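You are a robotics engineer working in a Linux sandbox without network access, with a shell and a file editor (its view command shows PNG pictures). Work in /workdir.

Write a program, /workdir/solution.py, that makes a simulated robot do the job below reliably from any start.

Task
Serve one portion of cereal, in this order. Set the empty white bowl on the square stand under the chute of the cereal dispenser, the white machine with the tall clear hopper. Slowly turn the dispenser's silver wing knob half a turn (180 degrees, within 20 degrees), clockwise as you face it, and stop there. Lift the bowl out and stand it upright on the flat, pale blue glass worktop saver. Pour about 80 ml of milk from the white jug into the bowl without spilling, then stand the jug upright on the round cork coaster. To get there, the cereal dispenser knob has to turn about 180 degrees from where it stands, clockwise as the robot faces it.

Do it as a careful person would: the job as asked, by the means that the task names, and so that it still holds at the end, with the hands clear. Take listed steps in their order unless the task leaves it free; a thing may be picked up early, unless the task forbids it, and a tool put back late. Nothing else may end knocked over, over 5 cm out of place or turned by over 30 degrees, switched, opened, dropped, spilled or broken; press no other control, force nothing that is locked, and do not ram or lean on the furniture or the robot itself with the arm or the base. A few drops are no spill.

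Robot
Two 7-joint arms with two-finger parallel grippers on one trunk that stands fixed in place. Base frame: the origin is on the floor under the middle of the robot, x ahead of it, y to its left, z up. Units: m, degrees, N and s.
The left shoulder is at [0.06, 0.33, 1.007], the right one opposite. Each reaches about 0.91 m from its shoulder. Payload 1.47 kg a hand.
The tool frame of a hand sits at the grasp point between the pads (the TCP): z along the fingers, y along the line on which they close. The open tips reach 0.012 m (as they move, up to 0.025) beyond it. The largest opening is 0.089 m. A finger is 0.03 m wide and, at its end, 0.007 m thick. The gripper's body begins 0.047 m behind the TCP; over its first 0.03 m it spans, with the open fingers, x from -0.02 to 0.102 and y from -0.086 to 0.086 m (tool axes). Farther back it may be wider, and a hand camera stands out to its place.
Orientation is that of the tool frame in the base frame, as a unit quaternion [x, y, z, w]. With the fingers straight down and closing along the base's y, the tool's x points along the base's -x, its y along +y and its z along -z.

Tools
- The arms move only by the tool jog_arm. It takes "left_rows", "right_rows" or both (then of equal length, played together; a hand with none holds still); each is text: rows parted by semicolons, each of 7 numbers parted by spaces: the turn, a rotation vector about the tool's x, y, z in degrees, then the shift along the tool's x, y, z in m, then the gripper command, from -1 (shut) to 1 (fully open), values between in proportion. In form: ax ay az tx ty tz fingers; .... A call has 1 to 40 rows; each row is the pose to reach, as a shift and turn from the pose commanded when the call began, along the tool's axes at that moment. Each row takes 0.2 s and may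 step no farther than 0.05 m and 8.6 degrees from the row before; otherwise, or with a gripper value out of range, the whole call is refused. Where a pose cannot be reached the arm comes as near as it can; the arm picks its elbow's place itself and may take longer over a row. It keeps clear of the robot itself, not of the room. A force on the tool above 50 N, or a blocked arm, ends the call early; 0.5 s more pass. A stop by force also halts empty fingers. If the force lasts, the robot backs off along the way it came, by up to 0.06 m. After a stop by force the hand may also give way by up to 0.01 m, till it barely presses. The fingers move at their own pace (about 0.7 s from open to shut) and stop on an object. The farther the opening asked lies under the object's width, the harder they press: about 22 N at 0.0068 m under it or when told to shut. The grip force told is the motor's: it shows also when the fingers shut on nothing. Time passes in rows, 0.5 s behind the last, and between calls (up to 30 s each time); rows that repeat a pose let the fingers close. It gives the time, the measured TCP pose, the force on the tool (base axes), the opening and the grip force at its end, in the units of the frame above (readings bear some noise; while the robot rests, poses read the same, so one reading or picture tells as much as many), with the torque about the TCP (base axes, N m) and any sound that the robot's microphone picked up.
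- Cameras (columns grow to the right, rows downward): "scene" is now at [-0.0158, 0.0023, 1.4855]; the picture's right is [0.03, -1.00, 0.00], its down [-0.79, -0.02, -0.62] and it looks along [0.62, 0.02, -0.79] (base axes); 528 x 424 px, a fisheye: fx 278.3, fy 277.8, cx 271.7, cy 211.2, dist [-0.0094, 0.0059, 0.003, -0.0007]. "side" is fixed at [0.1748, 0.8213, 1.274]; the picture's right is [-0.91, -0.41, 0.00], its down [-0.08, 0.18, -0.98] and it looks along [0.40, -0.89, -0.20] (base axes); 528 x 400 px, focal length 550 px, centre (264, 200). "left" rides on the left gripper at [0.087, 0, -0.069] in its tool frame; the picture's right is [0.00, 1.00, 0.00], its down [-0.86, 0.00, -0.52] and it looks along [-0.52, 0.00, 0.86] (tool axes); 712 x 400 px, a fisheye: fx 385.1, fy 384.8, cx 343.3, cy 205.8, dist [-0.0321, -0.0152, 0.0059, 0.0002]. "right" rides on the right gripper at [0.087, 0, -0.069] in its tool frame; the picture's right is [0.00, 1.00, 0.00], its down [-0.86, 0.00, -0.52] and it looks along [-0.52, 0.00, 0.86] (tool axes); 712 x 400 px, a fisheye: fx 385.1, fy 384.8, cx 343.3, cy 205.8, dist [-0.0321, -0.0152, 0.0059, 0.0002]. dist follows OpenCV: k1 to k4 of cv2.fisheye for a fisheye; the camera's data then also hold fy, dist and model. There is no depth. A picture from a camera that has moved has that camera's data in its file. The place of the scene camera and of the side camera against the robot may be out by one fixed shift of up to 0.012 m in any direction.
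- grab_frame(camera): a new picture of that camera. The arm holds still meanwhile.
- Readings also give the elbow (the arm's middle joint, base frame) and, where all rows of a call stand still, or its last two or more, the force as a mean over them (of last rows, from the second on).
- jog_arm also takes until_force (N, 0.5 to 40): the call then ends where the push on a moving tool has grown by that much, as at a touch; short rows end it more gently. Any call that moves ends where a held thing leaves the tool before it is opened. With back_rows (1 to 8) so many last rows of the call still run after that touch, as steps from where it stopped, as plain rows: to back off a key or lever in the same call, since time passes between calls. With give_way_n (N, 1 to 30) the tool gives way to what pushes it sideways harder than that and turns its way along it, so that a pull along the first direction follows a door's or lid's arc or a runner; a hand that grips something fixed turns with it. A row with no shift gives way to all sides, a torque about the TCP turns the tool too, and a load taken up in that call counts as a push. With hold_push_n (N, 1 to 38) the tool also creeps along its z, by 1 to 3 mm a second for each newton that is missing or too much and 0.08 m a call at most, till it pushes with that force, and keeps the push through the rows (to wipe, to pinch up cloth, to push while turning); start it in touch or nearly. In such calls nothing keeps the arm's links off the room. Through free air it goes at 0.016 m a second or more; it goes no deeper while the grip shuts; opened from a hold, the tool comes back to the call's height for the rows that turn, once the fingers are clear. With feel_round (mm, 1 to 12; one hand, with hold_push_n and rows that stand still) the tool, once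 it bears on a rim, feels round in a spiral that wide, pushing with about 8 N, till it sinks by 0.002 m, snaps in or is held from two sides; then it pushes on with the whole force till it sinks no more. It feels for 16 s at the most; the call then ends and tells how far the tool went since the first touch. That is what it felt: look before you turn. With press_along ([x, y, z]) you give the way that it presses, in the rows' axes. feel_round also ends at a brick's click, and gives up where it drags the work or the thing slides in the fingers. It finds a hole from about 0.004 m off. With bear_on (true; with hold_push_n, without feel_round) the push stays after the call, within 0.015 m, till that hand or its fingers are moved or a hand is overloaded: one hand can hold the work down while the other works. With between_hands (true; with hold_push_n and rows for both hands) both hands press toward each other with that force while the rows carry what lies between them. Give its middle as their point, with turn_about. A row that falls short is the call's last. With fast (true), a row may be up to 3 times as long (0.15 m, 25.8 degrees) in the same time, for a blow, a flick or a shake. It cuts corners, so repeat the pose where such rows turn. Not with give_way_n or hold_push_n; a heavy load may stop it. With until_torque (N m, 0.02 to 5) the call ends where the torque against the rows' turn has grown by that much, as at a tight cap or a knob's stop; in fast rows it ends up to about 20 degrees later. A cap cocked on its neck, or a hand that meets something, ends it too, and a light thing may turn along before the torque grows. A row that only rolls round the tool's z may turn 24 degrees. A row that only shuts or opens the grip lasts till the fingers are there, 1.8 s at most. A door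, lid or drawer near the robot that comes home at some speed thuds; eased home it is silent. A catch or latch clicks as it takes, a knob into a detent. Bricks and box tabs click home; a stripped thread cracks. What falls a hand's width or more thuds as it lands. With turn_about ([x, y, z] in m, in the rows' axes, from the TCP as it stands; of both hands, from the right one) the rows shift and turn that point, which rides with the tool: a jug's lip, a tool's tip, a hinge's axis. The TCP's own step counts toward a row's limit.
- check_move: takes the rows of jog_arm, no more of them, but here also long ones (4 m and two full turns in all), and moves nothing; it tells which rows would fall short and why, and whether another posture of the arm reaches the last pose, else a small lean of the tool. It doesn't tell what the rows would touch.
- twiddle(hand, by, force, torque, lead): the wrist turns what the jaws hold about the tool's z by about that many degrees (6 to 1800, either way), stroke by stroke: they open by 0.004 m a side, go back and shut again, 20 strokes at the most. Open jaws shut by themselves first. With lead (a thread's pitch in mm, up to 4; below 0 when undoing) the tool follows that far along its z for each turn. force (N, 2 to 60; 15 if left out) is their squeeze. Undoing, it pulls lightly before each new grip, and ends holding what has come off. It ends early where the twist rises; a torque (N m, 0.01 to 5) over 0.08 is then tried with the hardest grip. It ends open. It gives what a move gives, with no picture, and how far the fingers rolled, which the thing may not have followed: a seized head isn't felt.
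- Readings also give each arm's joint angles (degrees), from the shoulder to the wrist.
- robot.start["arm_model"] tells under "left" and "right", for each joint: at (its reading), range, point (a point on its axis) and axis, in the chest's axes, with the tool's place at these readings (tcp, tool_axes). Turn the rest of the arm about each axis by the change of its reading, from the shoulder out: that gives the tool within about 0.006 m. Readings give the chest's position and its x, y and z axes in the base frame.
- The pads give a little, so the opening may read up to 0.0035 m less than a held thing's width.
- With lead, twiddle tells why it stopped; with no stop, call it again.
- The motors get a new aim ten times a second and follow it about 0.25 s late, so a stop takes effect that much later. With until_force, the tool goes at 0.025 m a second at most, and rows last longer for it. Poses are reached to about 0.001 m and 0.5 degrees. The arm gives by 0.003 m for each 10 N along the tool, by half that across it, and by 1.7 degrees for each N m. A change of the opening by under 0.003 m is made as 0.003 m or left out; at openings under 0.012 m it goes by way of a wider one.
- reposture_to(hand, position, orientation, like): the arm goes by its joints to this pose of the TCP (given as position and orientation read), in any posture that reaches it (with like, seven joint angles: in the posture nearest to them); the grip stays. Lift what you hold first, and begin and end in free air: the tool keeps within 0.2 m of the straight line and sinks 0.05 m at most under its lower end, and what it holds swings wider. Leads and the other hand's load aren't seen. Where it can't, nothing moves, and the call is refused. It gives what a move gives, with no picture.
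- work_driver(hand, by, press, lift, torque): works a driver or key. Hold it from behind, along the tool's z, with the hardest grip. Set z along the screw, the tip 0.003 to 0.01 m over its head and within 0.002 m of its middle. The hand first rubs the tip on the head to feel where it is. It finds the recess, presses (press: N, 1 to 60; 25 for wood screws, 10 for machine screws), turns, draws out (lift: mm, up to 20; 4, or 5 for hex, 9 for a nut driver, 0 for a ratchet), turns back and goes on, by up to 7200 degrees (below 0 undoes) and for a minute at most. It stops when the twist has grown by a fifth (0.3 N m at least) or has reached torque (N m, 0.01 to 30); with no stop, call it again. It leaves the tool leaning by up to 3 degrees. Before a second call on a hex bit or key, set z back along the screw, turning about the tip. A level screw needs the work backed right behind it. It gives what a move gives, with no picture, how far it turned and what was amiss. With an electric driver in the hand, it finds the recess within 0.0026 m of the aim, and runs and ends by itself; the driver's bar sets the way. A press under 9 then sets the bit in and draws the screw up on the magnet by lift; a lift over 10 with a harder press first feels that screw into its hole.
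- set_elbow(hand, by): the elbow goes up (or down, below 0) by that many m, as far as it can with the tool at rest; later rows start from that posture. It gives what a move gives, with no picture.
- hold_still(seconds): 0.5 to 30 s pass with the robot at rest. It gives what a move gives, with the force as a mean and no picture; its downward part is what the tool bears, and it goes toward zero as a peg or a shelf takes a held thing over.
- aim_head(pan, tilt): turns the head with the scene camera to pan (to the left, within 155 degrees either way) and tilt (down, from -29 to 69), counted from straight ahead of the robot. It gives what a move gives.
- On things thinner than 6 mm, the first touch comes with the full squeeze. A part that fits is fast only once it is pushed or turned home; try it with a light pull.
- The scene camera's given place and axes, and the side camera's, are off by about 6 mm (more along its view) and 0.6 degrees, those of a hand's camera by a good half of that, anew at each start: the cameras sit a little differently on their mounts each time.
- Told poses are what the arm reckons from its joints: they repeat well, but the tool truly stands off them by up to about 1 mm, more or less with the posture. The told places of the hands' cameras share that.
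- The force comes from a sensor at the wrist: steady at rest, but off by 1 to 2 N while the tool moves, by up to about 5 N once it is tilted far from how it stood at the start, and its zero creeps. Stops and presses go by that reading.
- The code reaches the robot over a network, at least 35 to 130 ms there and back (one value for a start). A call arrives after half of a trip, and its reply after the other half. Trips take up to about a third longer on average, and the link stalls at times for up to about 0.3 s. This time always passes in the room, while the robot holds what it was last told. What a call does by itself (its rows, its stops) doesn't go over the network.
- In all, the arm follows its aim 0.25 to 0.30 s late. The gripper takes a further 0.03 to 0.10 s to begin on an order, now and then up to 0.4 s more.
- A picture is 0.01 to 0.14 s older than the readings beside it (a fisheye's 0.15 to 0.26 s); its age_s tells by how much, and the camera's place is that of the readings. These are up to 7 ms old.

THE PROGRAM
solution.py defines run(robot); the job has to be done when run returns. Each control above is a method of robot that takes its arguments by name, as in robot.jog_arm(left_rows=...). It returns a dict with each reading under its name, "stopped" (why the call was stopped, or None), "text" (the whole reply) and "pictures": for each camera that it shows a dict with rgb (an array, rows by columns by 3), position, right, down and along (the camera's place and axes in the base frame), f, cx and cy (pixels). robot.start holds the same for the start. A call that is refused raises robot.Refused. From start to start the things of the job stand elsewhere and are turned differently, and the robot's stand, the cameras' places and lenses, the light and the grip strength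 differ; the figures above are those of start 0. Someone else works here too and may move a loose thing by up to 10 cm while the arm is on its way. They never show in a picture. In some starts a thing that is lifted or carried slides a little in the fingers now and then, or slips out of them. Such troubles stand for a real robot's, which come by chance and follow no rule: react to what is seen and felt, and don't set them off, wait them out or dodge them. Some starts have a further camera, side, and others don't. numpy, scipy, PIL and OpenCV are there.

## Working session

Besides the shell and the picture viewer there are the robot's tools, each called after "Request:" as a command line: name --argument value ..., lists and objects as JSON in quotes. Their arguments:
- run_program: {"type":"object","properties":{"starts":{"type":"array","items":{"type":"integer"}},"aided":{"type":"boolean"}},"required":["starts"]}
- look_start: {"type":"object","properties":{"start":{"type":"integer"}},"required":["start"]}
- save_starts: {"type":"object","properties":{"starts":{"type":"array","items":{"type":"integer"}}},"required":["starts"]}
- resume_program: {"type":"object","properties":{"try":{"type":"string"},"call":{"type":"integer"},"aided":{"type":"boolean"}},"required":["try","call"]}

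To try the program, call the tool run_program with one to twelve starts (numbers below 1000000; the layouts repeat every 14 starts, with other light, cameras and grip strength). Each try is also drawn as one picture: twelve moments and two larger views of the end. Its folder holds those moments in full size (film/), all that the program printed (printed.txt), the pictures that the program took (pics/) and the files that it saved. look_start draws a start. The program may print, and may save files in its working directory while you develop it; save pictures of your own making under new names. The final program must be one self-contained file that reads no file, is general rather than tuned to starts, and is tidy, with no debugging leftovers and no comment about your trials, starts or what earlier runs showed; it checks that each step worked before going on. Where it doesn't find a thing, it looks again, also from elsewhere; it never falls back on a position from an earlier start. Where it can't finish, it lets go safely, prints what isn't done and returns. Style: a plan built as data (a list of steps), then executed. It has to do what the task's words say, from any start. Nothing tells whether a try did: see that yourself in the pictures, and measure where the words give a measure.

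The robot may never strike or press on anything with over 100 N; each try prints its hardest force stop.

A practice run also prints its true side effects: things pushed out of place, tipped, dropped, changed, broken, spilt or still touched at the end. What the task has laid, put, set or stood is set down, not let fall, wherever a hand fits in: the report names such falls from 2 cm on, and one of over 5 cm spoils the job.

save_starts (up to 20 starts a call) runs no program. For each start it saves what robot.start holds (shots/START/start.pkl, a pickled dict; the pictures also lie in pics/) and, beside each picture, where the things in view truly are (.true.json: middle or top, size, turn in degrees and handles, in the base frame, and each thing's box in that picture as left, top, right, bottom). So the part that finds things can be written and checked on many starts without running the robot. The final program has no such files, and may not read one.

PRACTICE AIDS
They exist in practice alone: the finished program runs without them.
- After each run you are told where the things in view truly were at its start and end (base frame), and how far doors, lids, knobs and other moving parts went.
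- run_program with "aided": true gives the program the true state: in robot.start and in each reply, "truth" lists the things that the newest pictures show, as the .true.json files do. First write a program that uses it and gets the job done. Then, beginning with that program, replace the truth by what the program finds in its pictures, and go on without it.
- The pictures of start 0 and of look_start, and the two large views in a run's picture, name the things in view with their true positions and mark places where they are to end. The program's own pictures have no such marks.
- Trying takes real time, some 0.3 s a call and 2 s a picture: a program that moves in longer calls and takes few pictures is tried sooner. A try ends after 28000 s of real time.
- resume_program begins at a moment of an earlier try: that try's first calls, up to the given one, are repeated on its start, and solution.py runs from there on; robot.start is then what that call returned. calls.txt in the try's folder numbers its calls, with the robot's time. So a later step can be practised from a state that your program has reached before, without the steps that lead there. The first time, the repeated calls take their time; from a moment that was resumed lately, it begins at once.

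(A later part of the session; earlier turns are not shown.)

```bash
cd /workdir && cat src/e_routes.py
```

```text
# ---------------------------------------------------------------- choosing grips and ways

# tool: the tool's pose in the thing's frame. opening: of the fingers on their way in.
# width: what they read when they hold it. back: how far they draw back to be clear of it.
Grip = namedtuple("Grip", "tool opening width back cost")
Goal = namedtuple("Goal", "pose cost")
Way = namedtuple("Way", "cost grip errand path posture")

LIFT = 0.014
REST_POSTURE = np.array([-30.0, -44, -15, 131, 23, 60, -51])


def rim_grip(sweep, side):
    """The bowl's wall between the fingers, which come along it."""
    wall = shift((0.0735, 0, BOWL_HEIGHT)) @ spin(Y, BOWL_LEAN) @ shift(-0.007 * Z)
    return Grip(wall @ spin(X, 180 + sweep) @ spin(Z, side), 0.023, 0.0065, 0.05, abs(sweep) / 20)


def top_grip(heading, pitch):
    """The jug from above, between its spout and its handle."""
    stand_off = np.interp(abs(pitch - 90), (20, 45), (0, 0.005))
    tool = shift((JUG_HEIGHT - 0.024) * Z) @ pointing(heading, pitch) @ shift(-stand_off * Z)
    return Grip(tool, OPEN, 0.073, 0.07, abs(pitch - 70) / 12)


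def side_grip(heading):
    """The jug round its middle, from the side that rises when it pours."""
    return Grip(shift(0.055 * Z) @ pointing(heading, 15) @ shift(-0.004 * Z), OPEN, 0.072, 0.08, abs(heading - 35) / 4)


CARRYING_GRIPS = {"bowl": [rim_grip(sweep, side) for sweep in (0, -20, 20, -36, 36, -48, 48) for side in (90, -90)],
                  "jug": [top_grip(heading, pitch) for heading in (42, 138, 222, 318)
                          for pitch in (48, 58, 70, 85, 100, 115)]}
POURING_GRIPS = [side_grip(heading) for heading in (27, 35, 43)]

# While the jug tilts, its lip nears the bowl's middle and sinks: tilt, distance, height over the bowl's foot.
POURING_ARC = np.array([(0, 0.097, 0.118), (20, 0.064, 0.128), (35, 0.04, 0.123), (50, 0.028, 0.113), (76, 0.024, 0.092)])


def pouring(bowl, heading, tilt):
    """The jug's pose at this tilt, when it pours into the bowl along the heading."""
    distance, height = (np.interp(tilt, POURING_ARC[:, 0], column) for column in POURING_ARC.T[1:])
    return upright(place_of(bowl), heading - 90) @ shift((0, -distance, height)) @ spin(X, -tilt) @ shift(-LIP)


def way_in(tool, back):
    """Tool poses high over, near to and at a grip."""
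    high = tool @ shift(-(back + 0.06) * Z)
    high[2, 3] = max(high[2, 3], WORKTOP + 0.16)
    return [high, tool @ shift(-back * Z), tool]


def haul(start, goal, turn, bend):
    """A thing's poses on a low, bent way that turns it in the middle: out, half way, in, over the goal, on it."""
    a, b, yaw = place_of(start), place_of(goal), yaw_of(start)
    a[2] = b[2] = max(b[2], WORKTOP + COASTER_TOP, min(a[2] - LIFT, WORKTOP + STAND_TOP)) + LIFT
    leg = unit(b - a) * min(0.11, np.linalg.norm(b - a) / 2.5)
    out, into = a + moved(spin(Z, bend), leg), b - moved(spin(Z, -bend), leg)
    return [upright(out, yaw), upright((out + into) / 2, yaw + turn / 2), upright(into, yaw + turn),
            upright(b, yaw + turn), goal]


def lifted(pose):
    return upright((*pose[:2, 3], max(pose[2, 3], WORKTOP + COASTER_TOP) + LIFT), yaw_of(pose))


def squeeze_cost(gaps):
    return np.where(gaps > 0.002, 700 * np.maximum(0.02 - gaps, 0), np.inf)


def end_costs(arm, room, grip, poses):
    """How tight and how far out it is to take or leave a thing at each of these poses."""
    ways = np.array([way_in(pose @ grip.tool, grip.back) for pose in poses])
    stretch = np.linalg.norm(ways[:, 2, :3, 3] - 0.247 * ways[:, 2, :3, 2] - arm.linkage.points[0], axis=1)
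    awkward = 60 * np.maximum(stretch - 0.58, 0) + 60 * np.maximum(0.33 - stretch, 0) + np.where(stretch > 0.7, np.inf, 0)
    camera_low = 5 * np.maximum(-ways[:, 2, 2, 0], 0)
    return squeeze_cost(room.sweep(ways, hand_points(grip.opening)).min(axis=1)) + awkward + camera_low


def swing_gaps(arm, room, postures):
    """The least gap that hand and arm keep on a swing by the joints to each of these postures."""
    vias = np.linspace(arm.posture, postures, 14, axis=1)[:, 1:].reshape(-1, 7)
    hand = room.sweep(arm.linkage.forward(vias)[0], hand_points(OPEN)[::2])
    links = room.gap(arm.linkage.bones(vias)).min(axis=1) - Linkage.LINK_RADIUS
    return np.minimum(hand, links).reshape(len(postures), -1).min(axis=1)


def postures_for(kitchen, arm, routes):
    """For each route of tool poses, the cost of following it and the best posture to begin in."""
    room = kitchen.obstacles(arm)
    if arm.load:
        room = kitchen.obstacles(arm, leaving_out=arm.load)
        postures = np.tile(arm.posture, (len(routes), 1))
        return arm.linkage.follow(subdivided(routes, 4), postures, room), postures
    seeds = np.array([[arm.posture, *arm.linkage.seeds(route[0])] for route in routes])
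    owners = np.repeat(np.arange(len(routes)), seeds.shape[1])
    postures, miss = arm.linkage.solve(routes[owners, 0], seeds.reshape(-1, 7), 22, tidy=0.15)
    costs = np.full(len(postures), np.inf)
    alive = np.flatnonzero((miss < 0.002) & (arm.linkage.margin(postures) > 5))
    if len(alive):
        costs[alive] = (arm.linkage.follow(subdivided(routes, 4)[owners[alive]], postures[alive], room)
                        + 0.01 * np.abs(postures[alive] - arm.posture).max(axis=1))
    alive = np.flatnonzero(np.isfinite(costs))
    if len(alive):
        costs[alive] += squeeze_cost(swing_gaps(arm, room, postures[alive]) - 0.012)
    best = costs.reshape(len(routes), -1).argmin(axis=1) + np.arange(len(routes)) * seeds.shape[1]
    return costs[best], postures[best]


def rough_ways(kitchen, arm, name, grips, goals, errands):
    """All combinations of grip, goal and way whose two ends leave room for the hand, the likeliest first."""
    room, thing = kitchen.obstacles(arm, leaving_out=name), kitchen.things[name]
    starts = [thing @ spin(Z, yaw) for yaw in (range(0, 360, 20) if name == "bowl" and not arm.load else (0,))]
    options = []
    for grip in [arm.grip] if arm.load else grips:
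        picks = np.zeros(1) if arm.load else end_costs(arm, room, grip, starts) + grip.cost
        places = end_costs(arm, room, grip, [goal.pose for goal in goals]) + [goal.cost for goal in goals]
        for i, j in np.argwhere(np.isfinite(picks[:, None] + places)):
            for key, errand in errands.items():
                turn = wrapped(yaw_of(goals[j].pose) - yaw_of([starts[i], *errand][-1]))
                for turn, bend in itertools.product({turn, turn - 360 * np.sign(turn)}, (0, 40, -40, 75, -75)):
                    if abs(turn) < 250:
                        cost = picks[i] + places[j] + abs(turn) / 50 + abs(bend) / 25
                        options.append((cost, grip, key, starts[i], goals[j].pose, turn, bend))
    return sorted(options, key=lambda option: option[0])


def choose_way(kitchen, arm, name, grips, goals, errands=None):
    """The best way for an arm to bring a thing to one of the goals, by one of the errands (lists of poses)."""
    errands = errands or {None: []}
    options = rough_ways(kitchen, arm, name, grips, goals, errands)
    room, air = (kitchen.obstacles(arm, leaving_out=name, ground=ground) for ground in (True, False))
    load = np.vstack([edge_points(part, 0.03) for part in BULK[name]])
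    best = Way(np.inf, None, None, None, None)
    for first in range(0, min(len(options), 1200), 40):
        batch = options[first:first + 40]
        if best.cost < batch[0][0] + 8 + first / 20:
            break
        ways, routes = [], []
        for cost, grip, key, start, goal, turn, bend in batch:
            path = [start, start if arm.load else lifted(start), *errands[key]]
            path = np.array(path + haul(path[-1], goal, turn, bend))
            carried = subdivided(path[None], 4)[0]
            cost += squeeze_cost(air.sweep(carried[4:-4], load).min() + 0.004)
            cost += squeeze_cost(room.sweep(carried[4:-4] @ grip.tool, hand_points(grip.width)).min())
            if cost < best.cost:
                tools = list(path @ grip.tool)
                coming = [] if arm.load else way_in(tools[0], grip.back)[:2]
                routes.append(coming + tools + way_in(tools[-1], grip.back)[1::-1])
                ways.append(Way(cost, grip, key, path, None))
        if ways:
            for way, cost, posture in zip(ways, *postures_for(kitchen, arm, np.array(routes))):
                if way.cost + cost < best.cost:
                    best = way._replace(cost=way.cost + cost, posture=posture)
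    if best.grip is None:
        raise NoWay(f"the {arm.side} arm has no clear way with the {name}")
    return best


def parking_places(kitchen):
    """Near the saver's front right corner, best with the spout towards the saver's middle."""
    return [Goal(kitchen.things["saver"] @ upright((x, y, SAVER_TOP), -13 + turn), cost + (abs(turn) / 14) ** 1.6)
            for x, y, cost in ((-0.085, -0.15, 0), (-0.05, -0.15, 2), (-0.095, -0.11, 4))
            for turn in (0, -12, 12, -25, 25, -60, 60, -100, 100)]


def stand_places(kitchen):
    return [Goal(kitchen.things["dispenser"] @ upright((-0.004, 0, STAND_TOP), yaw), 0) for yaw in range(0, 360, 10)]


def saver_places(kitchen):
    return [Goal(kitchen.things["saver"] @ upright((x, y, SAVER_TOP), yaw), cost)
            for x, y, cost in ((-0.01, 0.02, 0), (-0.01, 0.06, 6), (0.03, 0.02, 8)) for yaw in range(0, 360, 20)]


def coaster_places(kitchen):
    return [Goal(kitchen.things["coaster"] @ upright((0, 0, COASTER_TOP), yaw), 0) for yaw in range(0, 360, 15)]


def pouring_errands(kitchen):
    tilts = (0, 20, 35, 52, 70, 52, 35, 20, 0)
    return {heading: [pouring(kitchen.things["bowl"], heading, tilt) for tilt in tilts] for heading in range(45, 136, 15)}
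```

```bash
cd /workdir && cat src/f_steps.py; cat dev/log.py dev/true.py
```

```text
# ---------------------------------------------------------------- handling things

def rest_pose(arm):
    return shift((0.36, 0.55 * arm.sign, 1.2)) @ pointing(0, 45)


def retire(kitchen, arm):
    """Bring an empty hand to its rest beside the work place, by way of free air."""
    room = kitchen.obstacles(arm)
    for _ in range(8):
        if np.linalg.norm(place_of(arm.pose) - place_of(rest_pose(arm))) < 0.01:
            return
        posture = arm.linkage.solve(rest_pose(arm)[None], REST_POSTURE[None], 15)[0]
        if swing_gaps(arm, room, posture)[0] > 0.025:
            arm.swing(posture[0], rest_pose(arm))
            return
        directions = unit(np.array([Z - 0.5 * X, -X + 0.5 * Z, -arm.pose[:3, 2], Z + arm.sign * Y, Z]))
        steps = np.array([[shift(way * length) @ arm.pose for length in (0, 0.015, 0.03, 0.06)] for way in directions])
        merits = np.minimum(room.sweep(steps[:, 1:], hand_points(arm.asked_opening)), 0.05).sum(axis=1)
        reached = arm.linkage.follow(steps, np.tile(arm.posture, (len(steps), 1)), Obstacles([]))
        arm.move([steps[np.argmax(merits - 0.001 * np.minimum(reached, 500)), -1]], speed=0.1)
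    raise Trouble(f"the {arm.side} arm found no way back to its rest")


def survey(kitchen):
    """See where all things stand, with the scene camera, and from elsewhere if one is missing."""
    names = [name for name in THINGS if name not in [arm.load for arm in kitchen.arms.values()]]
    missing = kitchen.glance(names, ["scene", *kitchen.arms])
    for arm in kitchen.arms.values():
        for y, heading in ((0.3, -20), (0.12, 0)):
            if missing and not arm.load:
                pose = shift((0.42, y * arm.sign, 1.22)) @ pointing(heading * arm.sign, 32)
                arm.move([pose])
                missing = kitchen.glance(missing, [arm.side])
                arm.move([rest_pose(arm)])
    for name in missing:
        kitchen.things.pop(name, None)
    missing = kitchen.glance(missing, ["scene", *kitchen.arms])
    if missing:
        raise Trouble("cannot find the " + " and the ".join(missing))


def has_moved(name, before, now, distance=0.015):
    return apart(before, now) > distance or YAW_SLACK[name] and abs(wrapped(yaw_of(now) - yaw_of(before))) > 8


def close_in(kitchen, arm, name, way):
    """From high over the grip to the grip itself, looking on the way. Gives False if things have moved."""
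    planned = dict(kitchen.things)
    for stop in (1, 2):
        if name in kitchen.glance([name, "dispenser"], [arm.side]):
            raise Trouble(f"the {name} is no longer where it was")
        if any(has_moved(other, planned[other], kitchen.things[other]) for other in (name, "dispenser")):
            arm.move([way_in(way.path[0] @ way.grip.tool, way.grip.back)[0]], speed=0.1)
            return False
        thing = kitchen.things[name]
        if name == "bowl":
            thing = kitchen.things[name] = thing @ spin(Z, yaw_of(way.path[0]) - yaw_of(thing))
        target = way_in(thing @ way.grip.tool, way.grip.back)[stop]
        if stop == 1:
            arm.move([target], speed=0.1)
        else:
            arm.move([target @ shift(-(way.grip.back - 0.005) * Z), target], speed=0.025, until_force=6)
    return True


def check_hold(kitchen, arm):
    """Make sure that the load is still in the fingers, and see how it sits there."""
    name, view = arm.load, kitchen.view(arm.side)
    if not holds(arm):
        raise Trouble(f"the {name} slipped out of the fingers")
    expected = kitchen.things[name] = arm.pose @ inverse(arm.grip.tool)
    own_view = kitchen.view_of(name, view)
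    sightings = [fit(own_view, LOOKS[name], expected, np.array([0.002, 0.002, 0.002, 2.5, 2.5, YAW_SLACK[name] / 4]) * wide)
                 for wide in (1, 3)]
    sighting = sightings[merit(sightings[1]) > merit(sightings[0]) + 0.1]
    if merit(sighting) > 0.5:
        arm.grip = arm.grip._replace(tool=inverse(sighting.pose) @ arm.pose)
        kitchen.things[name] = sighting.pose
    return view


def holds(arm):
    return arm.load and -0.5 * arm.grip.width < arm.opening - arm.grip.width < 0.008


def bring(arm, poses, **pace):
    """Move the load through these poses."""
    arm.move([pose @ arm.grip.tool for pose in poses], **pace)


def take(kitchen, arm, name, grips, goals, errands=lambda kitchen: None):
    """Pick a thing up with a grip that suits the whole way to its goal."""
    for _ in range(4):
        way = choose_way(kitchen, arm, name, grips, goals(kitchen), errands(kitchen))
        arm.fingers(way.grip.opening)
        arm.swing(way.posture, way_in(way.path[0] @ way.grip.tool, way.grip.back)[0])
        if close_in(kitchen, arm, name, way):
            break
    else:
        raise Trouble(f"the {name} does not stay in one place")
    arm.load, arm.grip = name, way.grip
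    arm.fingers(0)
    if not holds(arm):
        raise Trouble(f"the fingers missed the {name}")
    bring(arm, [lifted(kitchen.things[name])], speed=0.04, rate=10)


def set_down(kitchen, arm, goal):
    """Lower the load upright until it is felt to stand, then let go and draw back."""
    name, grip = arm.load, arm.grip
    if not arm.jog(between([arm.pose, shift(-0.012 * Z) @ goal @ grip.tool], 0.003, 2), until_force=2.2):
        raise Trouble(f"felt nothing under the {name}")
    standing = arm.pose @ inverse(grip.tool)
    if not holds(arm) or standing[2, 3] > goal[2, 3] + 0.008:
        raise Trouble(f"the {name} did not come down on its place")
    kitchen.things[name], kitchen.doubt[name] = upright((*standing[:2, 3], goal[2, 3]), yaw_of(standing)), 0.004
    let_go(arm)


def let_go(arm):
    arm.fingers(arm.grip.opening)
    arm.load = None
    high, near, _ = way_in(arm.pose, arm.grip.back)
    arm.move([near], speed=0.05)
    arm.move([high], speed=0.1)


def put(kitchen, arm, support, goals):
    """Carry the load to one of the goals on the support, watching both on the way."""
    name = arm.load
    for _ in range(4):
        kitchen.spot(support, check_hold(kitchen, arm))
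        kitchen.glance([other for other in THINGS if other != name], ["scene"])
        way, planned = choose_way(kitchen, arm, name, None, goals(kitchen)), kitchen.things[support]
        bring(arm, way.path[2:-2], speed=0.1, rate=28)
        if not kitchen.spot(support, check_hold(kitchen, arm)):
            kitchen.glance([support], ["scene"])
        if not has_moved(support, planned, kitchen.things[support]):
            break
    else:
        raise Trouble(f"the {support} does not stay in one place")
    over, goal = kitchen.things[support] @ inverse(planned) @ way.path[-2:]
    bring(arm, [way.path[-3], over], speed=0.06, rate=20)
    check_hold(kitchen, arm)
    bring(arm, [shift(0.008 * Z) @ goal], speed=0.04, rate=10)
    set_down(kitchen, arm, goal)


def free_hand(kitchen, arm):
    """After a mishap: stand the load where it is, if it is still held, and draw the hand back."""
    if holds(arm):
        place = kitchen.standing(arm.pose @ inverse(arm.grip.tool))
        arm.jog(between([arm.pose, lifted(place) @ arm.grip.tool, shift(-0.02 * Z) @ place @ arm.grip.tool], 0.004, 3),
                until_force=3)
    if arm.load:
        kitchen.things[arm.load] = kitchen.standing(arm.pose @ inverse(arm.grip.tool))
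        kitchen.doubt[arm.load] = 0.02
        let_go(arm)
    elif arm.asked_opening == 0 or kitchen.obstacles(arm).sweep(arm.pose, hand_points(arm.asked_opening)) < 0.015:
        arm.fingers(arm.asked_opening or KNOB_OPENING)
        arm.move([arm.pose @ shift(-0.06 * Z)], speed=0.05)
    retire(kitchen, arm)


# ---------------------------------------------------------------- the steps

KNOB_OPENING, WING_WIDTH = 0.036, 0.012
POURING_LAG = 2.5                # degrees past the geometric tilt at which the milk stops running


def get_ready(kitchen):
    """Rest the arms, and true up the hand cameras on the fingers and the scene camera on the saver."""
    kitchen.call("aim_head", **HEAD)
    for arm in kitchen.arms.values():
        retire(kitchen, arm)
        arm.fingers(OPEN)
        for lean in (0, 10, 20):
            arm.move([rest_pose(arm) @ spin(Y, -lean)])
            kitchen.mount_errors[arm.side] = np.eye(4)
            error = mount_error(kitchen.view(arm.side), FINGERS, arm.pose, (0.0025, 0.0025, 0.004, 0.25, 0.25, 0.25))
            if error is not None:
                kitchen.mount_errors[arm.side] = error
                break
    survey(kitchen)
    scene, rough = kitchen.view("scene"), kitchen.things["saver"]
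    if not kitchen.glance(["saver"], ["right", "left"]):
        told, saver = scene.camera @ inverse(kitchen.mount_errors["scene"]), kitchen.things["saver"]
        scene.camera = saver @ inverse(rough) @ scene.camera
        error = mount_error(kitchen.view_of("saver", scene), LOOKS["saver"], saver, (0.006, 0.006, 0.009, 0.5, 0.5, 0.5))
        kitchen.mount_errors["scene"] = inverse(told) @ scene.camera @ (np.eye(4) if error is None else error)
        for name in THINGS[1:]:
            kitchen.things[name] = saver @ inverse(rough) @ kitchen.things[name]


def carry(kitchen, side, name, support, goals):
    arm = kitchen.arms[side]
    if arm.load != name:
        take(kitchen, arm, name, CARRYING_GRIPS[name], goals)
    put(kitchen, arm, support, goals)
    retire(kitchen, arm)


def knob_route(dispenser, wing, turn):
    """Tool poses high before, near to and on the wing, through the turn, and back."""
    on = dispenser @ shift(KNOB - 0.009 * X) @ pointing(0, 0)
    high = shift(0.045 * Z) @ on @ shift(-0.13 * Z) @ spin(Y, -12)
    turning = [on @ spin(Z, wing + share * turn) for share in (0, 0.25, 0.5, 0.75, 1)]
    return [high, turning[0] @ shift(-0.06 * Z), *turning, turning[-1] @ shift(-0.08 * Z)]


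def turn_knob(kitchen, side, degrees):
    arm = kitchen.arms[side]
    route = knob_route(kitchen.things["dispenser"], 0, degrees - kitchen.turned)
    if kitchen.obstacles(arm, leaving_out="dispenser").sweep(np.array(route), hand_points(KNOB_OPENING)).min() < 0.005:
        raise NoWay("there is no room to turn the knob")
    costs, postures = postures_for(kitchen, arm, np.array([route]))
    if not np.isfinite(costs[0]):
        raise NoWay(f"the {side} arm cannot turn the knob")
    arm.fingers(KNOB_OPENING)
    arm.swing(postures[0], route[0])
    wings = []
    for stop in (1, 2):
        view = kitchen.view(side)
        for name in ("dispenser", "bowl"):
            kitchen.spot(name, view)
        wings.append(wing_angle(view, kitchen.things["dispenser"]))
        if wings[-1] is None or abs(wrapped(2 * (wings[-1] - wings[0]))) > 16:
            raise Trouble("cannot make out how the knob stands")
        if not bowl_on_stand(kitchen):
            raise Trouble("the bowl is not under the chute")
        route = knob_route(kitchen.things["dispenser"], wings[-1], degrees - kitchen.turned)
        if stop == 1:
            arm.move([route[1] @ spin(Z, -wings[-1])], speed=0.1)
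    arm.move([route[1]])
    arm.move([route[2]], speed=0.025, until_force=6)
    arm.fingers(0)
    while kitchen.turned < degrees - 3:
        if abs(arm.opening - WING_WIDTH) > 0.004:
            raise Trouble("the fingers do not hold the knob's wing")
        before, stroke = arm.pose, min(90, degrees - kitchen.turned)
        stopped = arm.jog(between([before, before @ spin(Z, stroke)], 1, 3), until_torque=1.0)
        kitchen.turned += turn_between(before, arm.pose)[2]
        if stopped:
            raise Trouble("the knob sticks")
    arm.call("hold_still", seconds=1)
    arm.fingers(KNOB_OPENING)
    arm.move([arm.pose @ shift(-0.08 * Z)], speed=0.06)
    retire(kitchen, arm)


def measure_milk(kitchen, arm):
    """ml in the upright jug, from two pictures that agree."""
    levels = []
    for _ in range(5):
        arm.call("hold_still", seconds=0.5)
        view = check_hold(kitchen, arm)
        level = milk_level(kitchen.view_of("jug", view), kitchen.things["jug"])
        if level is not None:
            if levels and abs(level - levels[-1]) < 0.0012:
                return milk_below(0, (level + levels[-1]) / 2 * Z)
            levels.append(level)
    raise Trouble("cannot see how much milk is in the jug")


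def tilt_that_leaves(volume):
    tilts = np.arange(80, 19, -2.0)
    return float(np.interp(volume, [milk_below(tilt, LIP - 0.0035 * Y) for tilt in tilts], tilts))


def tip_jug(kitchen, arm, heading, first_drop, last_drop):
    """Tilt the jug over the bowl, slowly while the milk runs, and right it again. Gives the tilt it reached."""
    bowl = kitchen.things["bowl"]
    arc = [tilt for tilt in POURING_ARC[1:, 0] if tilt < first_drop - 10] + [first_drop - 6]
    try:
        bring(arm, [pouring(bowl, heading, tilt) for tilt in arc], speed=0.08, rate=18)
        kitchen.spot("bowl", check_hold(kitchen, arm))
        if has_moved("bowl", bowl, kitchen.things["bowl"]):
            raise Trouble("the bowl has moved")
        bring(arm, [pouring(bowl, heading, tilt) for tilt in np.linspace(arc[-1], last_drop - 4, 4)], speed=0.04, rate=5)
        check_hold(kitchen, arm)
        bring(arm, [pouring(bowl, heading, last_drop)], speed=0.04, rate=5)
        arm.call("hold_still", seconds=1.5)
        check_hold(kitchen, arm)
        return tilt_of(kitchen.things["jug"])
    finally:
        if holds(arm):
            tilt = tilt_of(arm.pose @ inverse(arm.grip.tool))
            bring(arm, [pouring(bowl, heading, back) for back in POURING_ARC[::-1, 0] if back < tilt + 0.01], speed=0.08, rate=18)


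def pour(kitchen, side, volume):
    arm = kitchen.arms[side]
    if arm.load != "jug":
        take(kitchen, arm, "jug", POURING_GRIPS, coaster_places, pouring_errands)
    kitchen.spot("bowl", check_hold(kitchen, arm))
    heading = choose_way(kitchen, arm, "jug", None, coaster_places(kitchen), pouring_errands(kitchen)).errand
    bring(arm, [pouring(kitchen.things["bowl"], heading, 0)], speed=0.08, rate=25)
    kitchen.milk.append(measure_milk(kitchen, arm))
    lag = POURING_LAG
    for _ in range(3):
        if milk_poured(kitchen) > volume - 7:
            return
        if kitchen.glance(["bowl"], [side, "scene"]) or not bowl_on_saver(kitchen):
            raise Trouble("the bowl is not on the saver")
        first, last = (tilt_that_leaves(left) + lag for left in (kitchen.milk[-1], kitchen.milk[0] - volume + 1))
        reached = tip_jug(kitchen, arm, heading, first, last)
        kitchen.milk.append(measure_milk(kitchen, arm))
        lag = np.clip(reached - tilt_that_leaves(kitchen.milk[-1]), 0, 7)


# ---------------------------------------------------------------- what has to hold after them

def stands_on(kitchen, name, support, half_sizes):
    """Whether a thing stands free and upright within this far of its support's middle."""
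    if name in [arm.load for arm in kitchen.arms.values()]:
        return False
    own = inverse(kitchen.things[support]) @ kitchen.things[name]
    return tilt_of(own) < 6 and np.all(np.abs(own[:2, 3]) < half_sizes)


def knob_is_clear(kitchen):
    return apart(kitchen.things["jug"], kitchen.things["dispenser"] @ shift(-0.15 * X)) > 0.3


def jug_is_handy(kitchen):
    return knob_is_clear(kitchen) and -28 < yaw_of(kitchen.things["jug"]) < 18


def bowl_on_stand(kitchen):
    return stands_on(kitchen, "bowl", "dispenser", (0.018, 0.016))


def cereal_served(kitchen):
    return abs(kitchen.turned - TURN) < 10


def bowl_on_saver(kitchen):
    return stands_on(kitchen, "bowl", "saver", (0.085, 0.145))


def milk_poured(kitchen):
    return kitchen.milk[0] - kitchen.milk[-1] if kitchen.milk else 0.0


def milk_served(kitchen):
    return milk_poured(kitchen) > MILK - 10


def jug_on_coaster(kitchen):
    return stands_on(kitchen, "jug", "coaster", (0.014, 0.014))


# ---------------------------------------------------------------- the plan

TURN, MILK = 180, 80

# needs: results of earlier steps that have to hold still when this one begins.
Step = namedtuple("Step", "title action arguments result needs")

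PLAN = [
    Step("move the jug out of the way of the knob", carry, ("right", "jug", "saver", parking_places), jug_is_handy, ()),
    Step("set the bowl on the stand", carry, ("left", "bowl", "dispenser", stand_places), bowl_on_stand, ()),
    Step("turn the knob half a turn", turn_knob, ("left", TURN), cereal_served, (bowl_on_stand,)),
    Step("stand the bowl on the saver", carry, ("right", "bowl", "saver", saver_places), bowl_on_saver, ()),
    Step("pour the milk", pour, ("right", MILK), milk_served, (bowl_on_saver,)),
    Step("stand the jug on the coaster", carry, ("right", "jug", "coaster", coaster_places), jug_on_coaster, (bowl_on_saver,)),
]
TRIES = 5


def clear_hands(kitchen):
    for arm in kitchen.arms.values():
        try:
            free_hand(kitchen, arm)
        except Trouble as trouble:
            print(f"clearing the {arm.side} hand: {trouble}")


def carry_out(kitchen, step):
    """Work at a step until its result holds. Gives whether it does."""
    for attempt in range(TRIES + 1):
        try:
            if not any(arm.load for arm in kitchen.arms.values()):
                survey(kitchen)
            if step.result(kitchen):
                return True
            if attempt == TRIES:
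                break
            for earlier in PLAN:
                if earlier.result in step.needs and not earlier.result(kitchen):
                    clear_hands(kitchen)
                    if not carry_out(kitchen, earlier):
                        return False
            step.action(kitchen, *step.arguments)
        except Trouble as trouble:
            print(f"{step.title}: {trouble}")
            clear_hands(kitchen)
    return False


def run(robot):
    kitchen = Kitchen(robot)
    get_ready(kitchen)
    for number, step in enumerate(PLAN):
        if not carry_out(kitchen, step):
            clear_hands(kitchen)
            print("not done:", "; ".join(step.title for step in PLAN[number:]))
            return
    print(f"done: knob turned by {kitchen.turned:.0f} degrees, {milk_poured(kitchen):.0f} ml of milk poured")


# ---- dev logging
import traceback
_log=open('log.txt','w'); _K=[]; _T={}; _data=[]
def L(*a): print(f"[{_K[0].arms['left'].readings['clock']:.0f}]" if _K else '',*a,file=_log,flush=True)
def _e(name,pose):
    if name not in _T: return ''
    d=(pose-_T[name])[:3,3]*1000
    return f"err({d[0]:.0f},{d[1]:.0f},{d[2]:.0f}"+(f",{wrapped(yaw_of(pose)-yaw_of(_T[name])):.0f}d)" if YAW_SLACK[name] else ')')
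def _wrap(owner,name,after):
    f=owner[name] if isinstance(owner,dict) else getattr(owner,name)
    def g(*a,**k):
        r=f(*a,**k); after(r,*a,**k); return r
    owner.__setitem__(name,g) if isinstance(owner,dict) else setattr(owner,name,g)
_wrap(Kitchen,'__init__',lambda r,k,robot:_K.append(k))
_N=[0]; _tilt={}
def _call(r,arm,control,**k):
    _N[0]+=1
    if 'truth' in r and control=='grab_frame':
        _T.update(true_poses(r['truth'])); _tilt.update({t['name'].split()[-1]:t.get('tilt') for t in r['truth']})
    if control in('jog_arm','reposture_to'):
        L(f"   #{_N[0]} {control[:3]} {arm.side[0]}",np.round(arm.reading('position'),3).tolist(),'q',np.round(arm.posture).astype(int).tolist(),'F',arm.reading('wrist_force'),'w',arm.opening,(r['stopped'] or '')[:90],r.get('sound') or '')
_wrap(Arm,'call',_call)
def _view(r,k,camera):
    r.tag=f"#{_N[0]} {camera}"
_wrap(Kitchen,'view',_view)
_last=[None]
def _fit(r,view,look,guess,slack): _last.append(r)
_wrap(globals(),'fit',_fit)
def _spot(r,k,name,view):
    b=max([x for x in _last if x] or [Sighting(0,0,0)],key=merit); n=len(_last); _last.clear()
    L(f" {view.tag} spot {name} {r} sup{b.support:.2f} seen{b.seen:.2f} n{n}",_e(name,k.things[name]) if name in k.things else '',np.round(place_of(k.things[name]),3).tolist() if name in k.things else '')
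_wrap(Kitchen,'spot',_spot)
def _hold(r,k,arm):
    P=k.things[arm.load]; L(f" {r.tag} hold {arm.load}",[f"{b.support:.2f}/{b.seen:.2f}" for b in _last[-2:]],_e(arm.load,P),f"tilt {tilt_of(P):.1f} true {_tilt.get(arm.load)} grip",np.round(place_of(arm.grip.tool)*1000).tolist()); _last.clear()
_wrap(globals(),'check_hold',_hold)
def describe(w):
    G=w.grip.tool; a,b=w.path[0]@G,w.path[-1]@G
    f=lambda T:f"({bearing(T[:3,2]):.0f},{np.degrees(-np.arcsin(T[2,2])):.0f},{'up' if T[2,0]>.2 else 'dn' if T[2,0]<-.2 else 'lv'})"
    return f"c{w.cost:.0f} g{w.grip.cost:.1f} e{w.errand} {f(a)}>{f(b)} yaw{yaw_of(w.path[-1]):.0f} q{w.posture.round().astype(int).tolist()}"
_wrap(globals(),'choose_way',lambda r,k,arm,name,*a:L('WAY',arm.side,name,describe(r)))
for _n in('milk_level','wing_angle','measure_milk','tip_jug','cereal_share'): _wrap(globals(),_n,lambda r,*a,_n=_n:L(_n.upper(),r,a[2:] if _n=='tip_jug' else ''))
_wrap(globals(),'mount_error',lambda r,*a:L('MOUNT',None if r is None else (place_of(r)*1000).round(1),f"{_last[-1].support:.2f}"))
_wrap(globals(),'carry_out',lambda r,k,step:L('STEP',step.title,r))
_print=print
def print(*a,**k):
    _print(*a,**k)
    if 'file' not in k: L('PRINT',*a)
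import pickle, time
np.set_printoptions(precision=4,suppress=True,linewidth=170)
def true_poses(things):
    T={}
    for t in things:
        n=t['name']
        if n=='cereal bowl': T['bowl']=upright([*t['centre'][:2],t['centre'][2]-.0285])
        if n=='milk jug': T['jug']=upright([*t['centre'][:2],t['centre'][2]-.05],t['yaw'])@shift([-.0215,0,0])
        if n=='cork coaster': T['coaster']=upright([*t['centre'][:2],.905])
        if n=='glass worktop saver': T['saver']=upright([*t['centre'][:2],.905],t['yaw']+90)
        if n=='cereal dispenser stand': T['dispenser']=upright([*t['top'][:2],.905],t['yaw']+90)
    return T
```

Request:
run_program --starts '[0,1,2,3]' --aided true

```text
start 0: the program ran to its end; ended at 334 s after 199 calls; force stops 0; side effects: something was spilt; picture: runs/008_start0/film.png
truly, at the start (base frame, m): cereal bowl middle [0.741, 0.258, 0.933], turned -176.0 degrees; cereal dispenser stand top [0.705, 0.02, 0.916], turned -90.0 degrees; cereal dispenser knob middle [0.662, 0.02, 1.064], turned to 0.0 degrees (shut 0.0, open 360.0); glass worktop saver middle [0.71, -0.33, 0.907], turned -88.0 degrees; milk jug middle [0.523, 0.021, 0.955], turned -39.0 degrees; cork coaster middle [0.485, -0.222, 0.908], turned -111.0 degrees
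truly, at the end (base frame, m): cereal bowl middle [0.698, -0.311, 0.938], turned 128.0 degrees; cereal dispenser stand top [0.705, 0.02, 0.916], turned -90.0 degrees; cereal dispenser knob middle [0.661, 0.02, 1.064], turned to 166.9 degrees (shut 0.0, open 360.0); glass worktop saver middle [0.71, -0.33, 0.907], turned -88.0 degrees; milk jug middle [0.502, -0.212, 0.961], turned 29.0 degrees; cork coaster middle [0.485, -0.222, 0.908], turned -111.0 degrees; kettle switch middle [0.671, -0.73, 0.943], turned to 0.0 degrees (shut 0.0, open 14.0)
truly, parts that move: cereal dispenser knob turns from 0 (shut) to 360 (open) degrees: 0 at the start, 0 to 179.8 on the way, 166.9 at the end; kettle switch turns from 0 (shut) to 14 (open) degrees: 0 at the start, 0 to 0 on the way, 0 at the end; kettle lid turns from 0 (shut) to 82 (open) degrees: -0 at the start, -0 to -0 on the way, -0 at the end; wall switch of the power bank socket turns from -12 (shut) to 12 (open) degrees: 12 at the start, 12 to 12 on the way, 12 at the end; swing bin flap turns from -65 (shut) to 65 (open) degrees: 0 at the start, 0 to 0 on the way, 0 at the end
pour the milk: the right arm fell short of its goal
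done: knob turned by 180 degrees, 100 ml of milk poured

start 1: the program ran to its end; ended at 247 s after 147 calls; force stops 0; side effects: none; picture: runs/008_start1/film.png
truly, at the start (base frame, m): cereal bowl middle [0.568, 0.446, 0.933], turned -143.0 degrees; cereal dispenser stand top [0.705, 0.07, 0.916], turned -90.0 degrees; cereal dispenser knob middle [0.662, 0.07, 1.064], turned to 0.0 degrees (shut 0.0, open 360.0); glass worktop saver middle [0.71, -0.28, 0.907], turned -88.0 degrees; milk jug middle [0.548, 0.038, 0.955], turned 101.0 degrees; cork coaster middle [0.477, -0.158, 0.908], turned 84.0 degrees
truly, at the end (base frame, m): cereal bowl middle [0.693, -0.259, 0.938], turned -179.0 degrees; cereal dispenser stand top [0.704, 0.071, 0.916], turned -90.0 degrees; cereal dispenser knob middle [0.661, 0.071, 1.064], turned to 159.7 degrees (shut 0.0, open 360.0); glass worktop saver middle [0.71, -0.28, 0.907], turned -88.0 degrees; milk jug middle [0.492, -0.144, 0.961], turned 45.0 degrees; cork coaster middle [0.477, -0.158, 0.908], turned 84.0 degrees; kettle switch middle [0.671, -0.68, 0.943], turned to 0.0 degrees (shut 0.0, open 14.0)
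truly, parts that move: cereal dispenser knob turns from 0 (shut) to 360 (open) degrees: 0 at the start, -0.2 to 180.1 on the way, 159.7 at the end; kettle switch turns from 0 (shut) to 14 (open) degrees: 0 at the start, 0 to 0 on the way, 0 at the end; kettle lid turns from 0 (shut) to 82 (open) degrees: -0 at the start, -0 to -0 on the way, -0 at the end; swing bin flap turns from -65 (shut) to 65 (open) degrees: 0 at the start, 0 to 0 on the way, 0 at the end
done: knob turned by 180 degrees, 78 ml of milk poured

start 2: the program ran to its end; ended at 239 s after 146 calls; force stops 0; side effects: none; picture: runs/008_start2/film.png
truly, at the start (base frame, m): cereal bowl middle [0.755, 0.336, 0.933], turned 89.0 degrees; cereal dispenser stand top [0.705, -0.03, 0.916], turned -90.0 degrees; cereal dispenser knob middle [0.662, -0.03, 1.064], turned to 0.0 degrees (shut 0.0, open 360.0); glass worktop saver middle [0.71, -0.38, 0.907], turned -88.0 degrees; milk jug middle [0.518, 0.029, 0.955], turned 19.0 degrees; cork coaster middle [0.505, -0.364, 0.908], turned 165.0 degrees
truly, at the end (base frame, m): cereal bowl middle [0.695, -0.361, 0.938], turned 27.0 degrees; cereal dispenser stand top [0.705, -0.03, 0.916], turned -90.0 degrees; cereal dispenser knob middle [0.662, -0.03, 1.064], turned to 185.2 degrees (shut 0.0, open 360.0); glass worktop saver middle [0.71, -0.38, 0.907], turned -88.0 degrees; milk jug middle [0.527, -0.361, 0.961], turned 15.0 degrees; cork coaster middle [0.505, -0.364, 0.908], turned 165.0 degrees
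truly, parts that move: cereal dispenser knob turns from 0 (shut) to 360 (open) degrees: 0 at the start, -0.1 to 185.2 on the way, 185.2 at the end; kettle switch turns from 0 (shut) to 14 (open) degrees: 0 at the start, 0 to 0 on the way, 0 at the end; kettle lid turns from 0 (shut) to 82 (open) degrees: -0 at the start, -0 to -0 on the way, -0 at the end; wall switch of the power bank socket turns from -12 (shut) to 12 (open) degrees: 12 at the start, 12 to 12 on the way, 12 at the end; second worktop socket switch turns from -7 (shut) to 7 (open) degrees: 7 at the start, 7 to 7 on the way, 7 at the end; worktop socket switch turns from -7 (shut) to 7 (open) degrees: -7 at the start, -7 to -7 on the way, -7 at the end; swing bin flap turns from -65 (shut) to 65 (open) degrees: 0 at the start, 0 to 0 on the way, 0 at the end
done: knob turned by 180 degrees, 81 ml of milk poured

start 3: the program ran to its end; ended at 269 s after 160 calls; force stops 0; side effects: none; picture: runs/008_start3/film.png
truly, at the start (base frame, m): cereal bowl middle [0.675, 0.434, 0.933], turned -34.0 degrees; cereal dispenser stand top [0.705, 0.07, 0.916], turned -90.0 degrees; cereal dispenser knob middle [0.662, 0.07, 1.064], turned to 0.0 degrees (shut 0.0, open 360.0); glass worktop saver middle [0.71, -0.28, 0.907], turned -88.0 degrees; milk jug middle [0.537, 0.124, 0.955], turned 45.0 degrees; cork coaster middle [0.5, -0.303, 0.908], turned -8.0 degrees
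truly, at the end (base frame, m): cereal bowl middle [0.695, -0.261, 0.938], turned -73.0 degrees; cereal dispenser stand top [0.705, 0.07, 0.916], turned -90.0 degrees; cereal dispenser knob middle [0.661, 0.07, 1.064], turned to 185.6 degrees (shut 0.0, open 360.0); glass worktop saver middle [0.71, -0.28, 0.907], turned -88.0 degrees; milk jug middle [0.523, -0.298, 0.961], turned 15.0 degrees; cork coaster middle [0.5, -0.303, 0.908], turned -8.0 degrees; kettle switch middle [0.671, -0.68, 0.943], turned to 0.0 degrees (shut 0.0, open 14.0)
truly, parts that move: cereal dispenser knob turns from 0 (shut) to 360 (open) degrees: 0 at the start, -0.1 to 185.6 on the way, 185.6 at the end; kettle switch turns from 0 (shut) to 14 (open) degrees: 0 at the start, 0 to 0 on the way, 0 at the end; kettle lid turns from 0 (shut) to 82 (open) degrees: -0 at the start, -0 to -0 on the way, -0 at the end; wall switch of the power bank socket turns from -12 (shut) to 12 (open) degrees: 12 at the start, 12 to 12 on the way, 12 at the end; swing bin flap turns from -65 (shut) to 65 (open) degrees: 0 at the start, 0 to 0 on the way, 0 at the end
stand the bowl on the saver: the right arm stopped in row 9 (right hand): the force on the tool changed by as much as was asked; the commanded pose now lies on the row's line, as far along as the tool got
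done: knob turned by 180 degrees, 80 ml of milk poured
```

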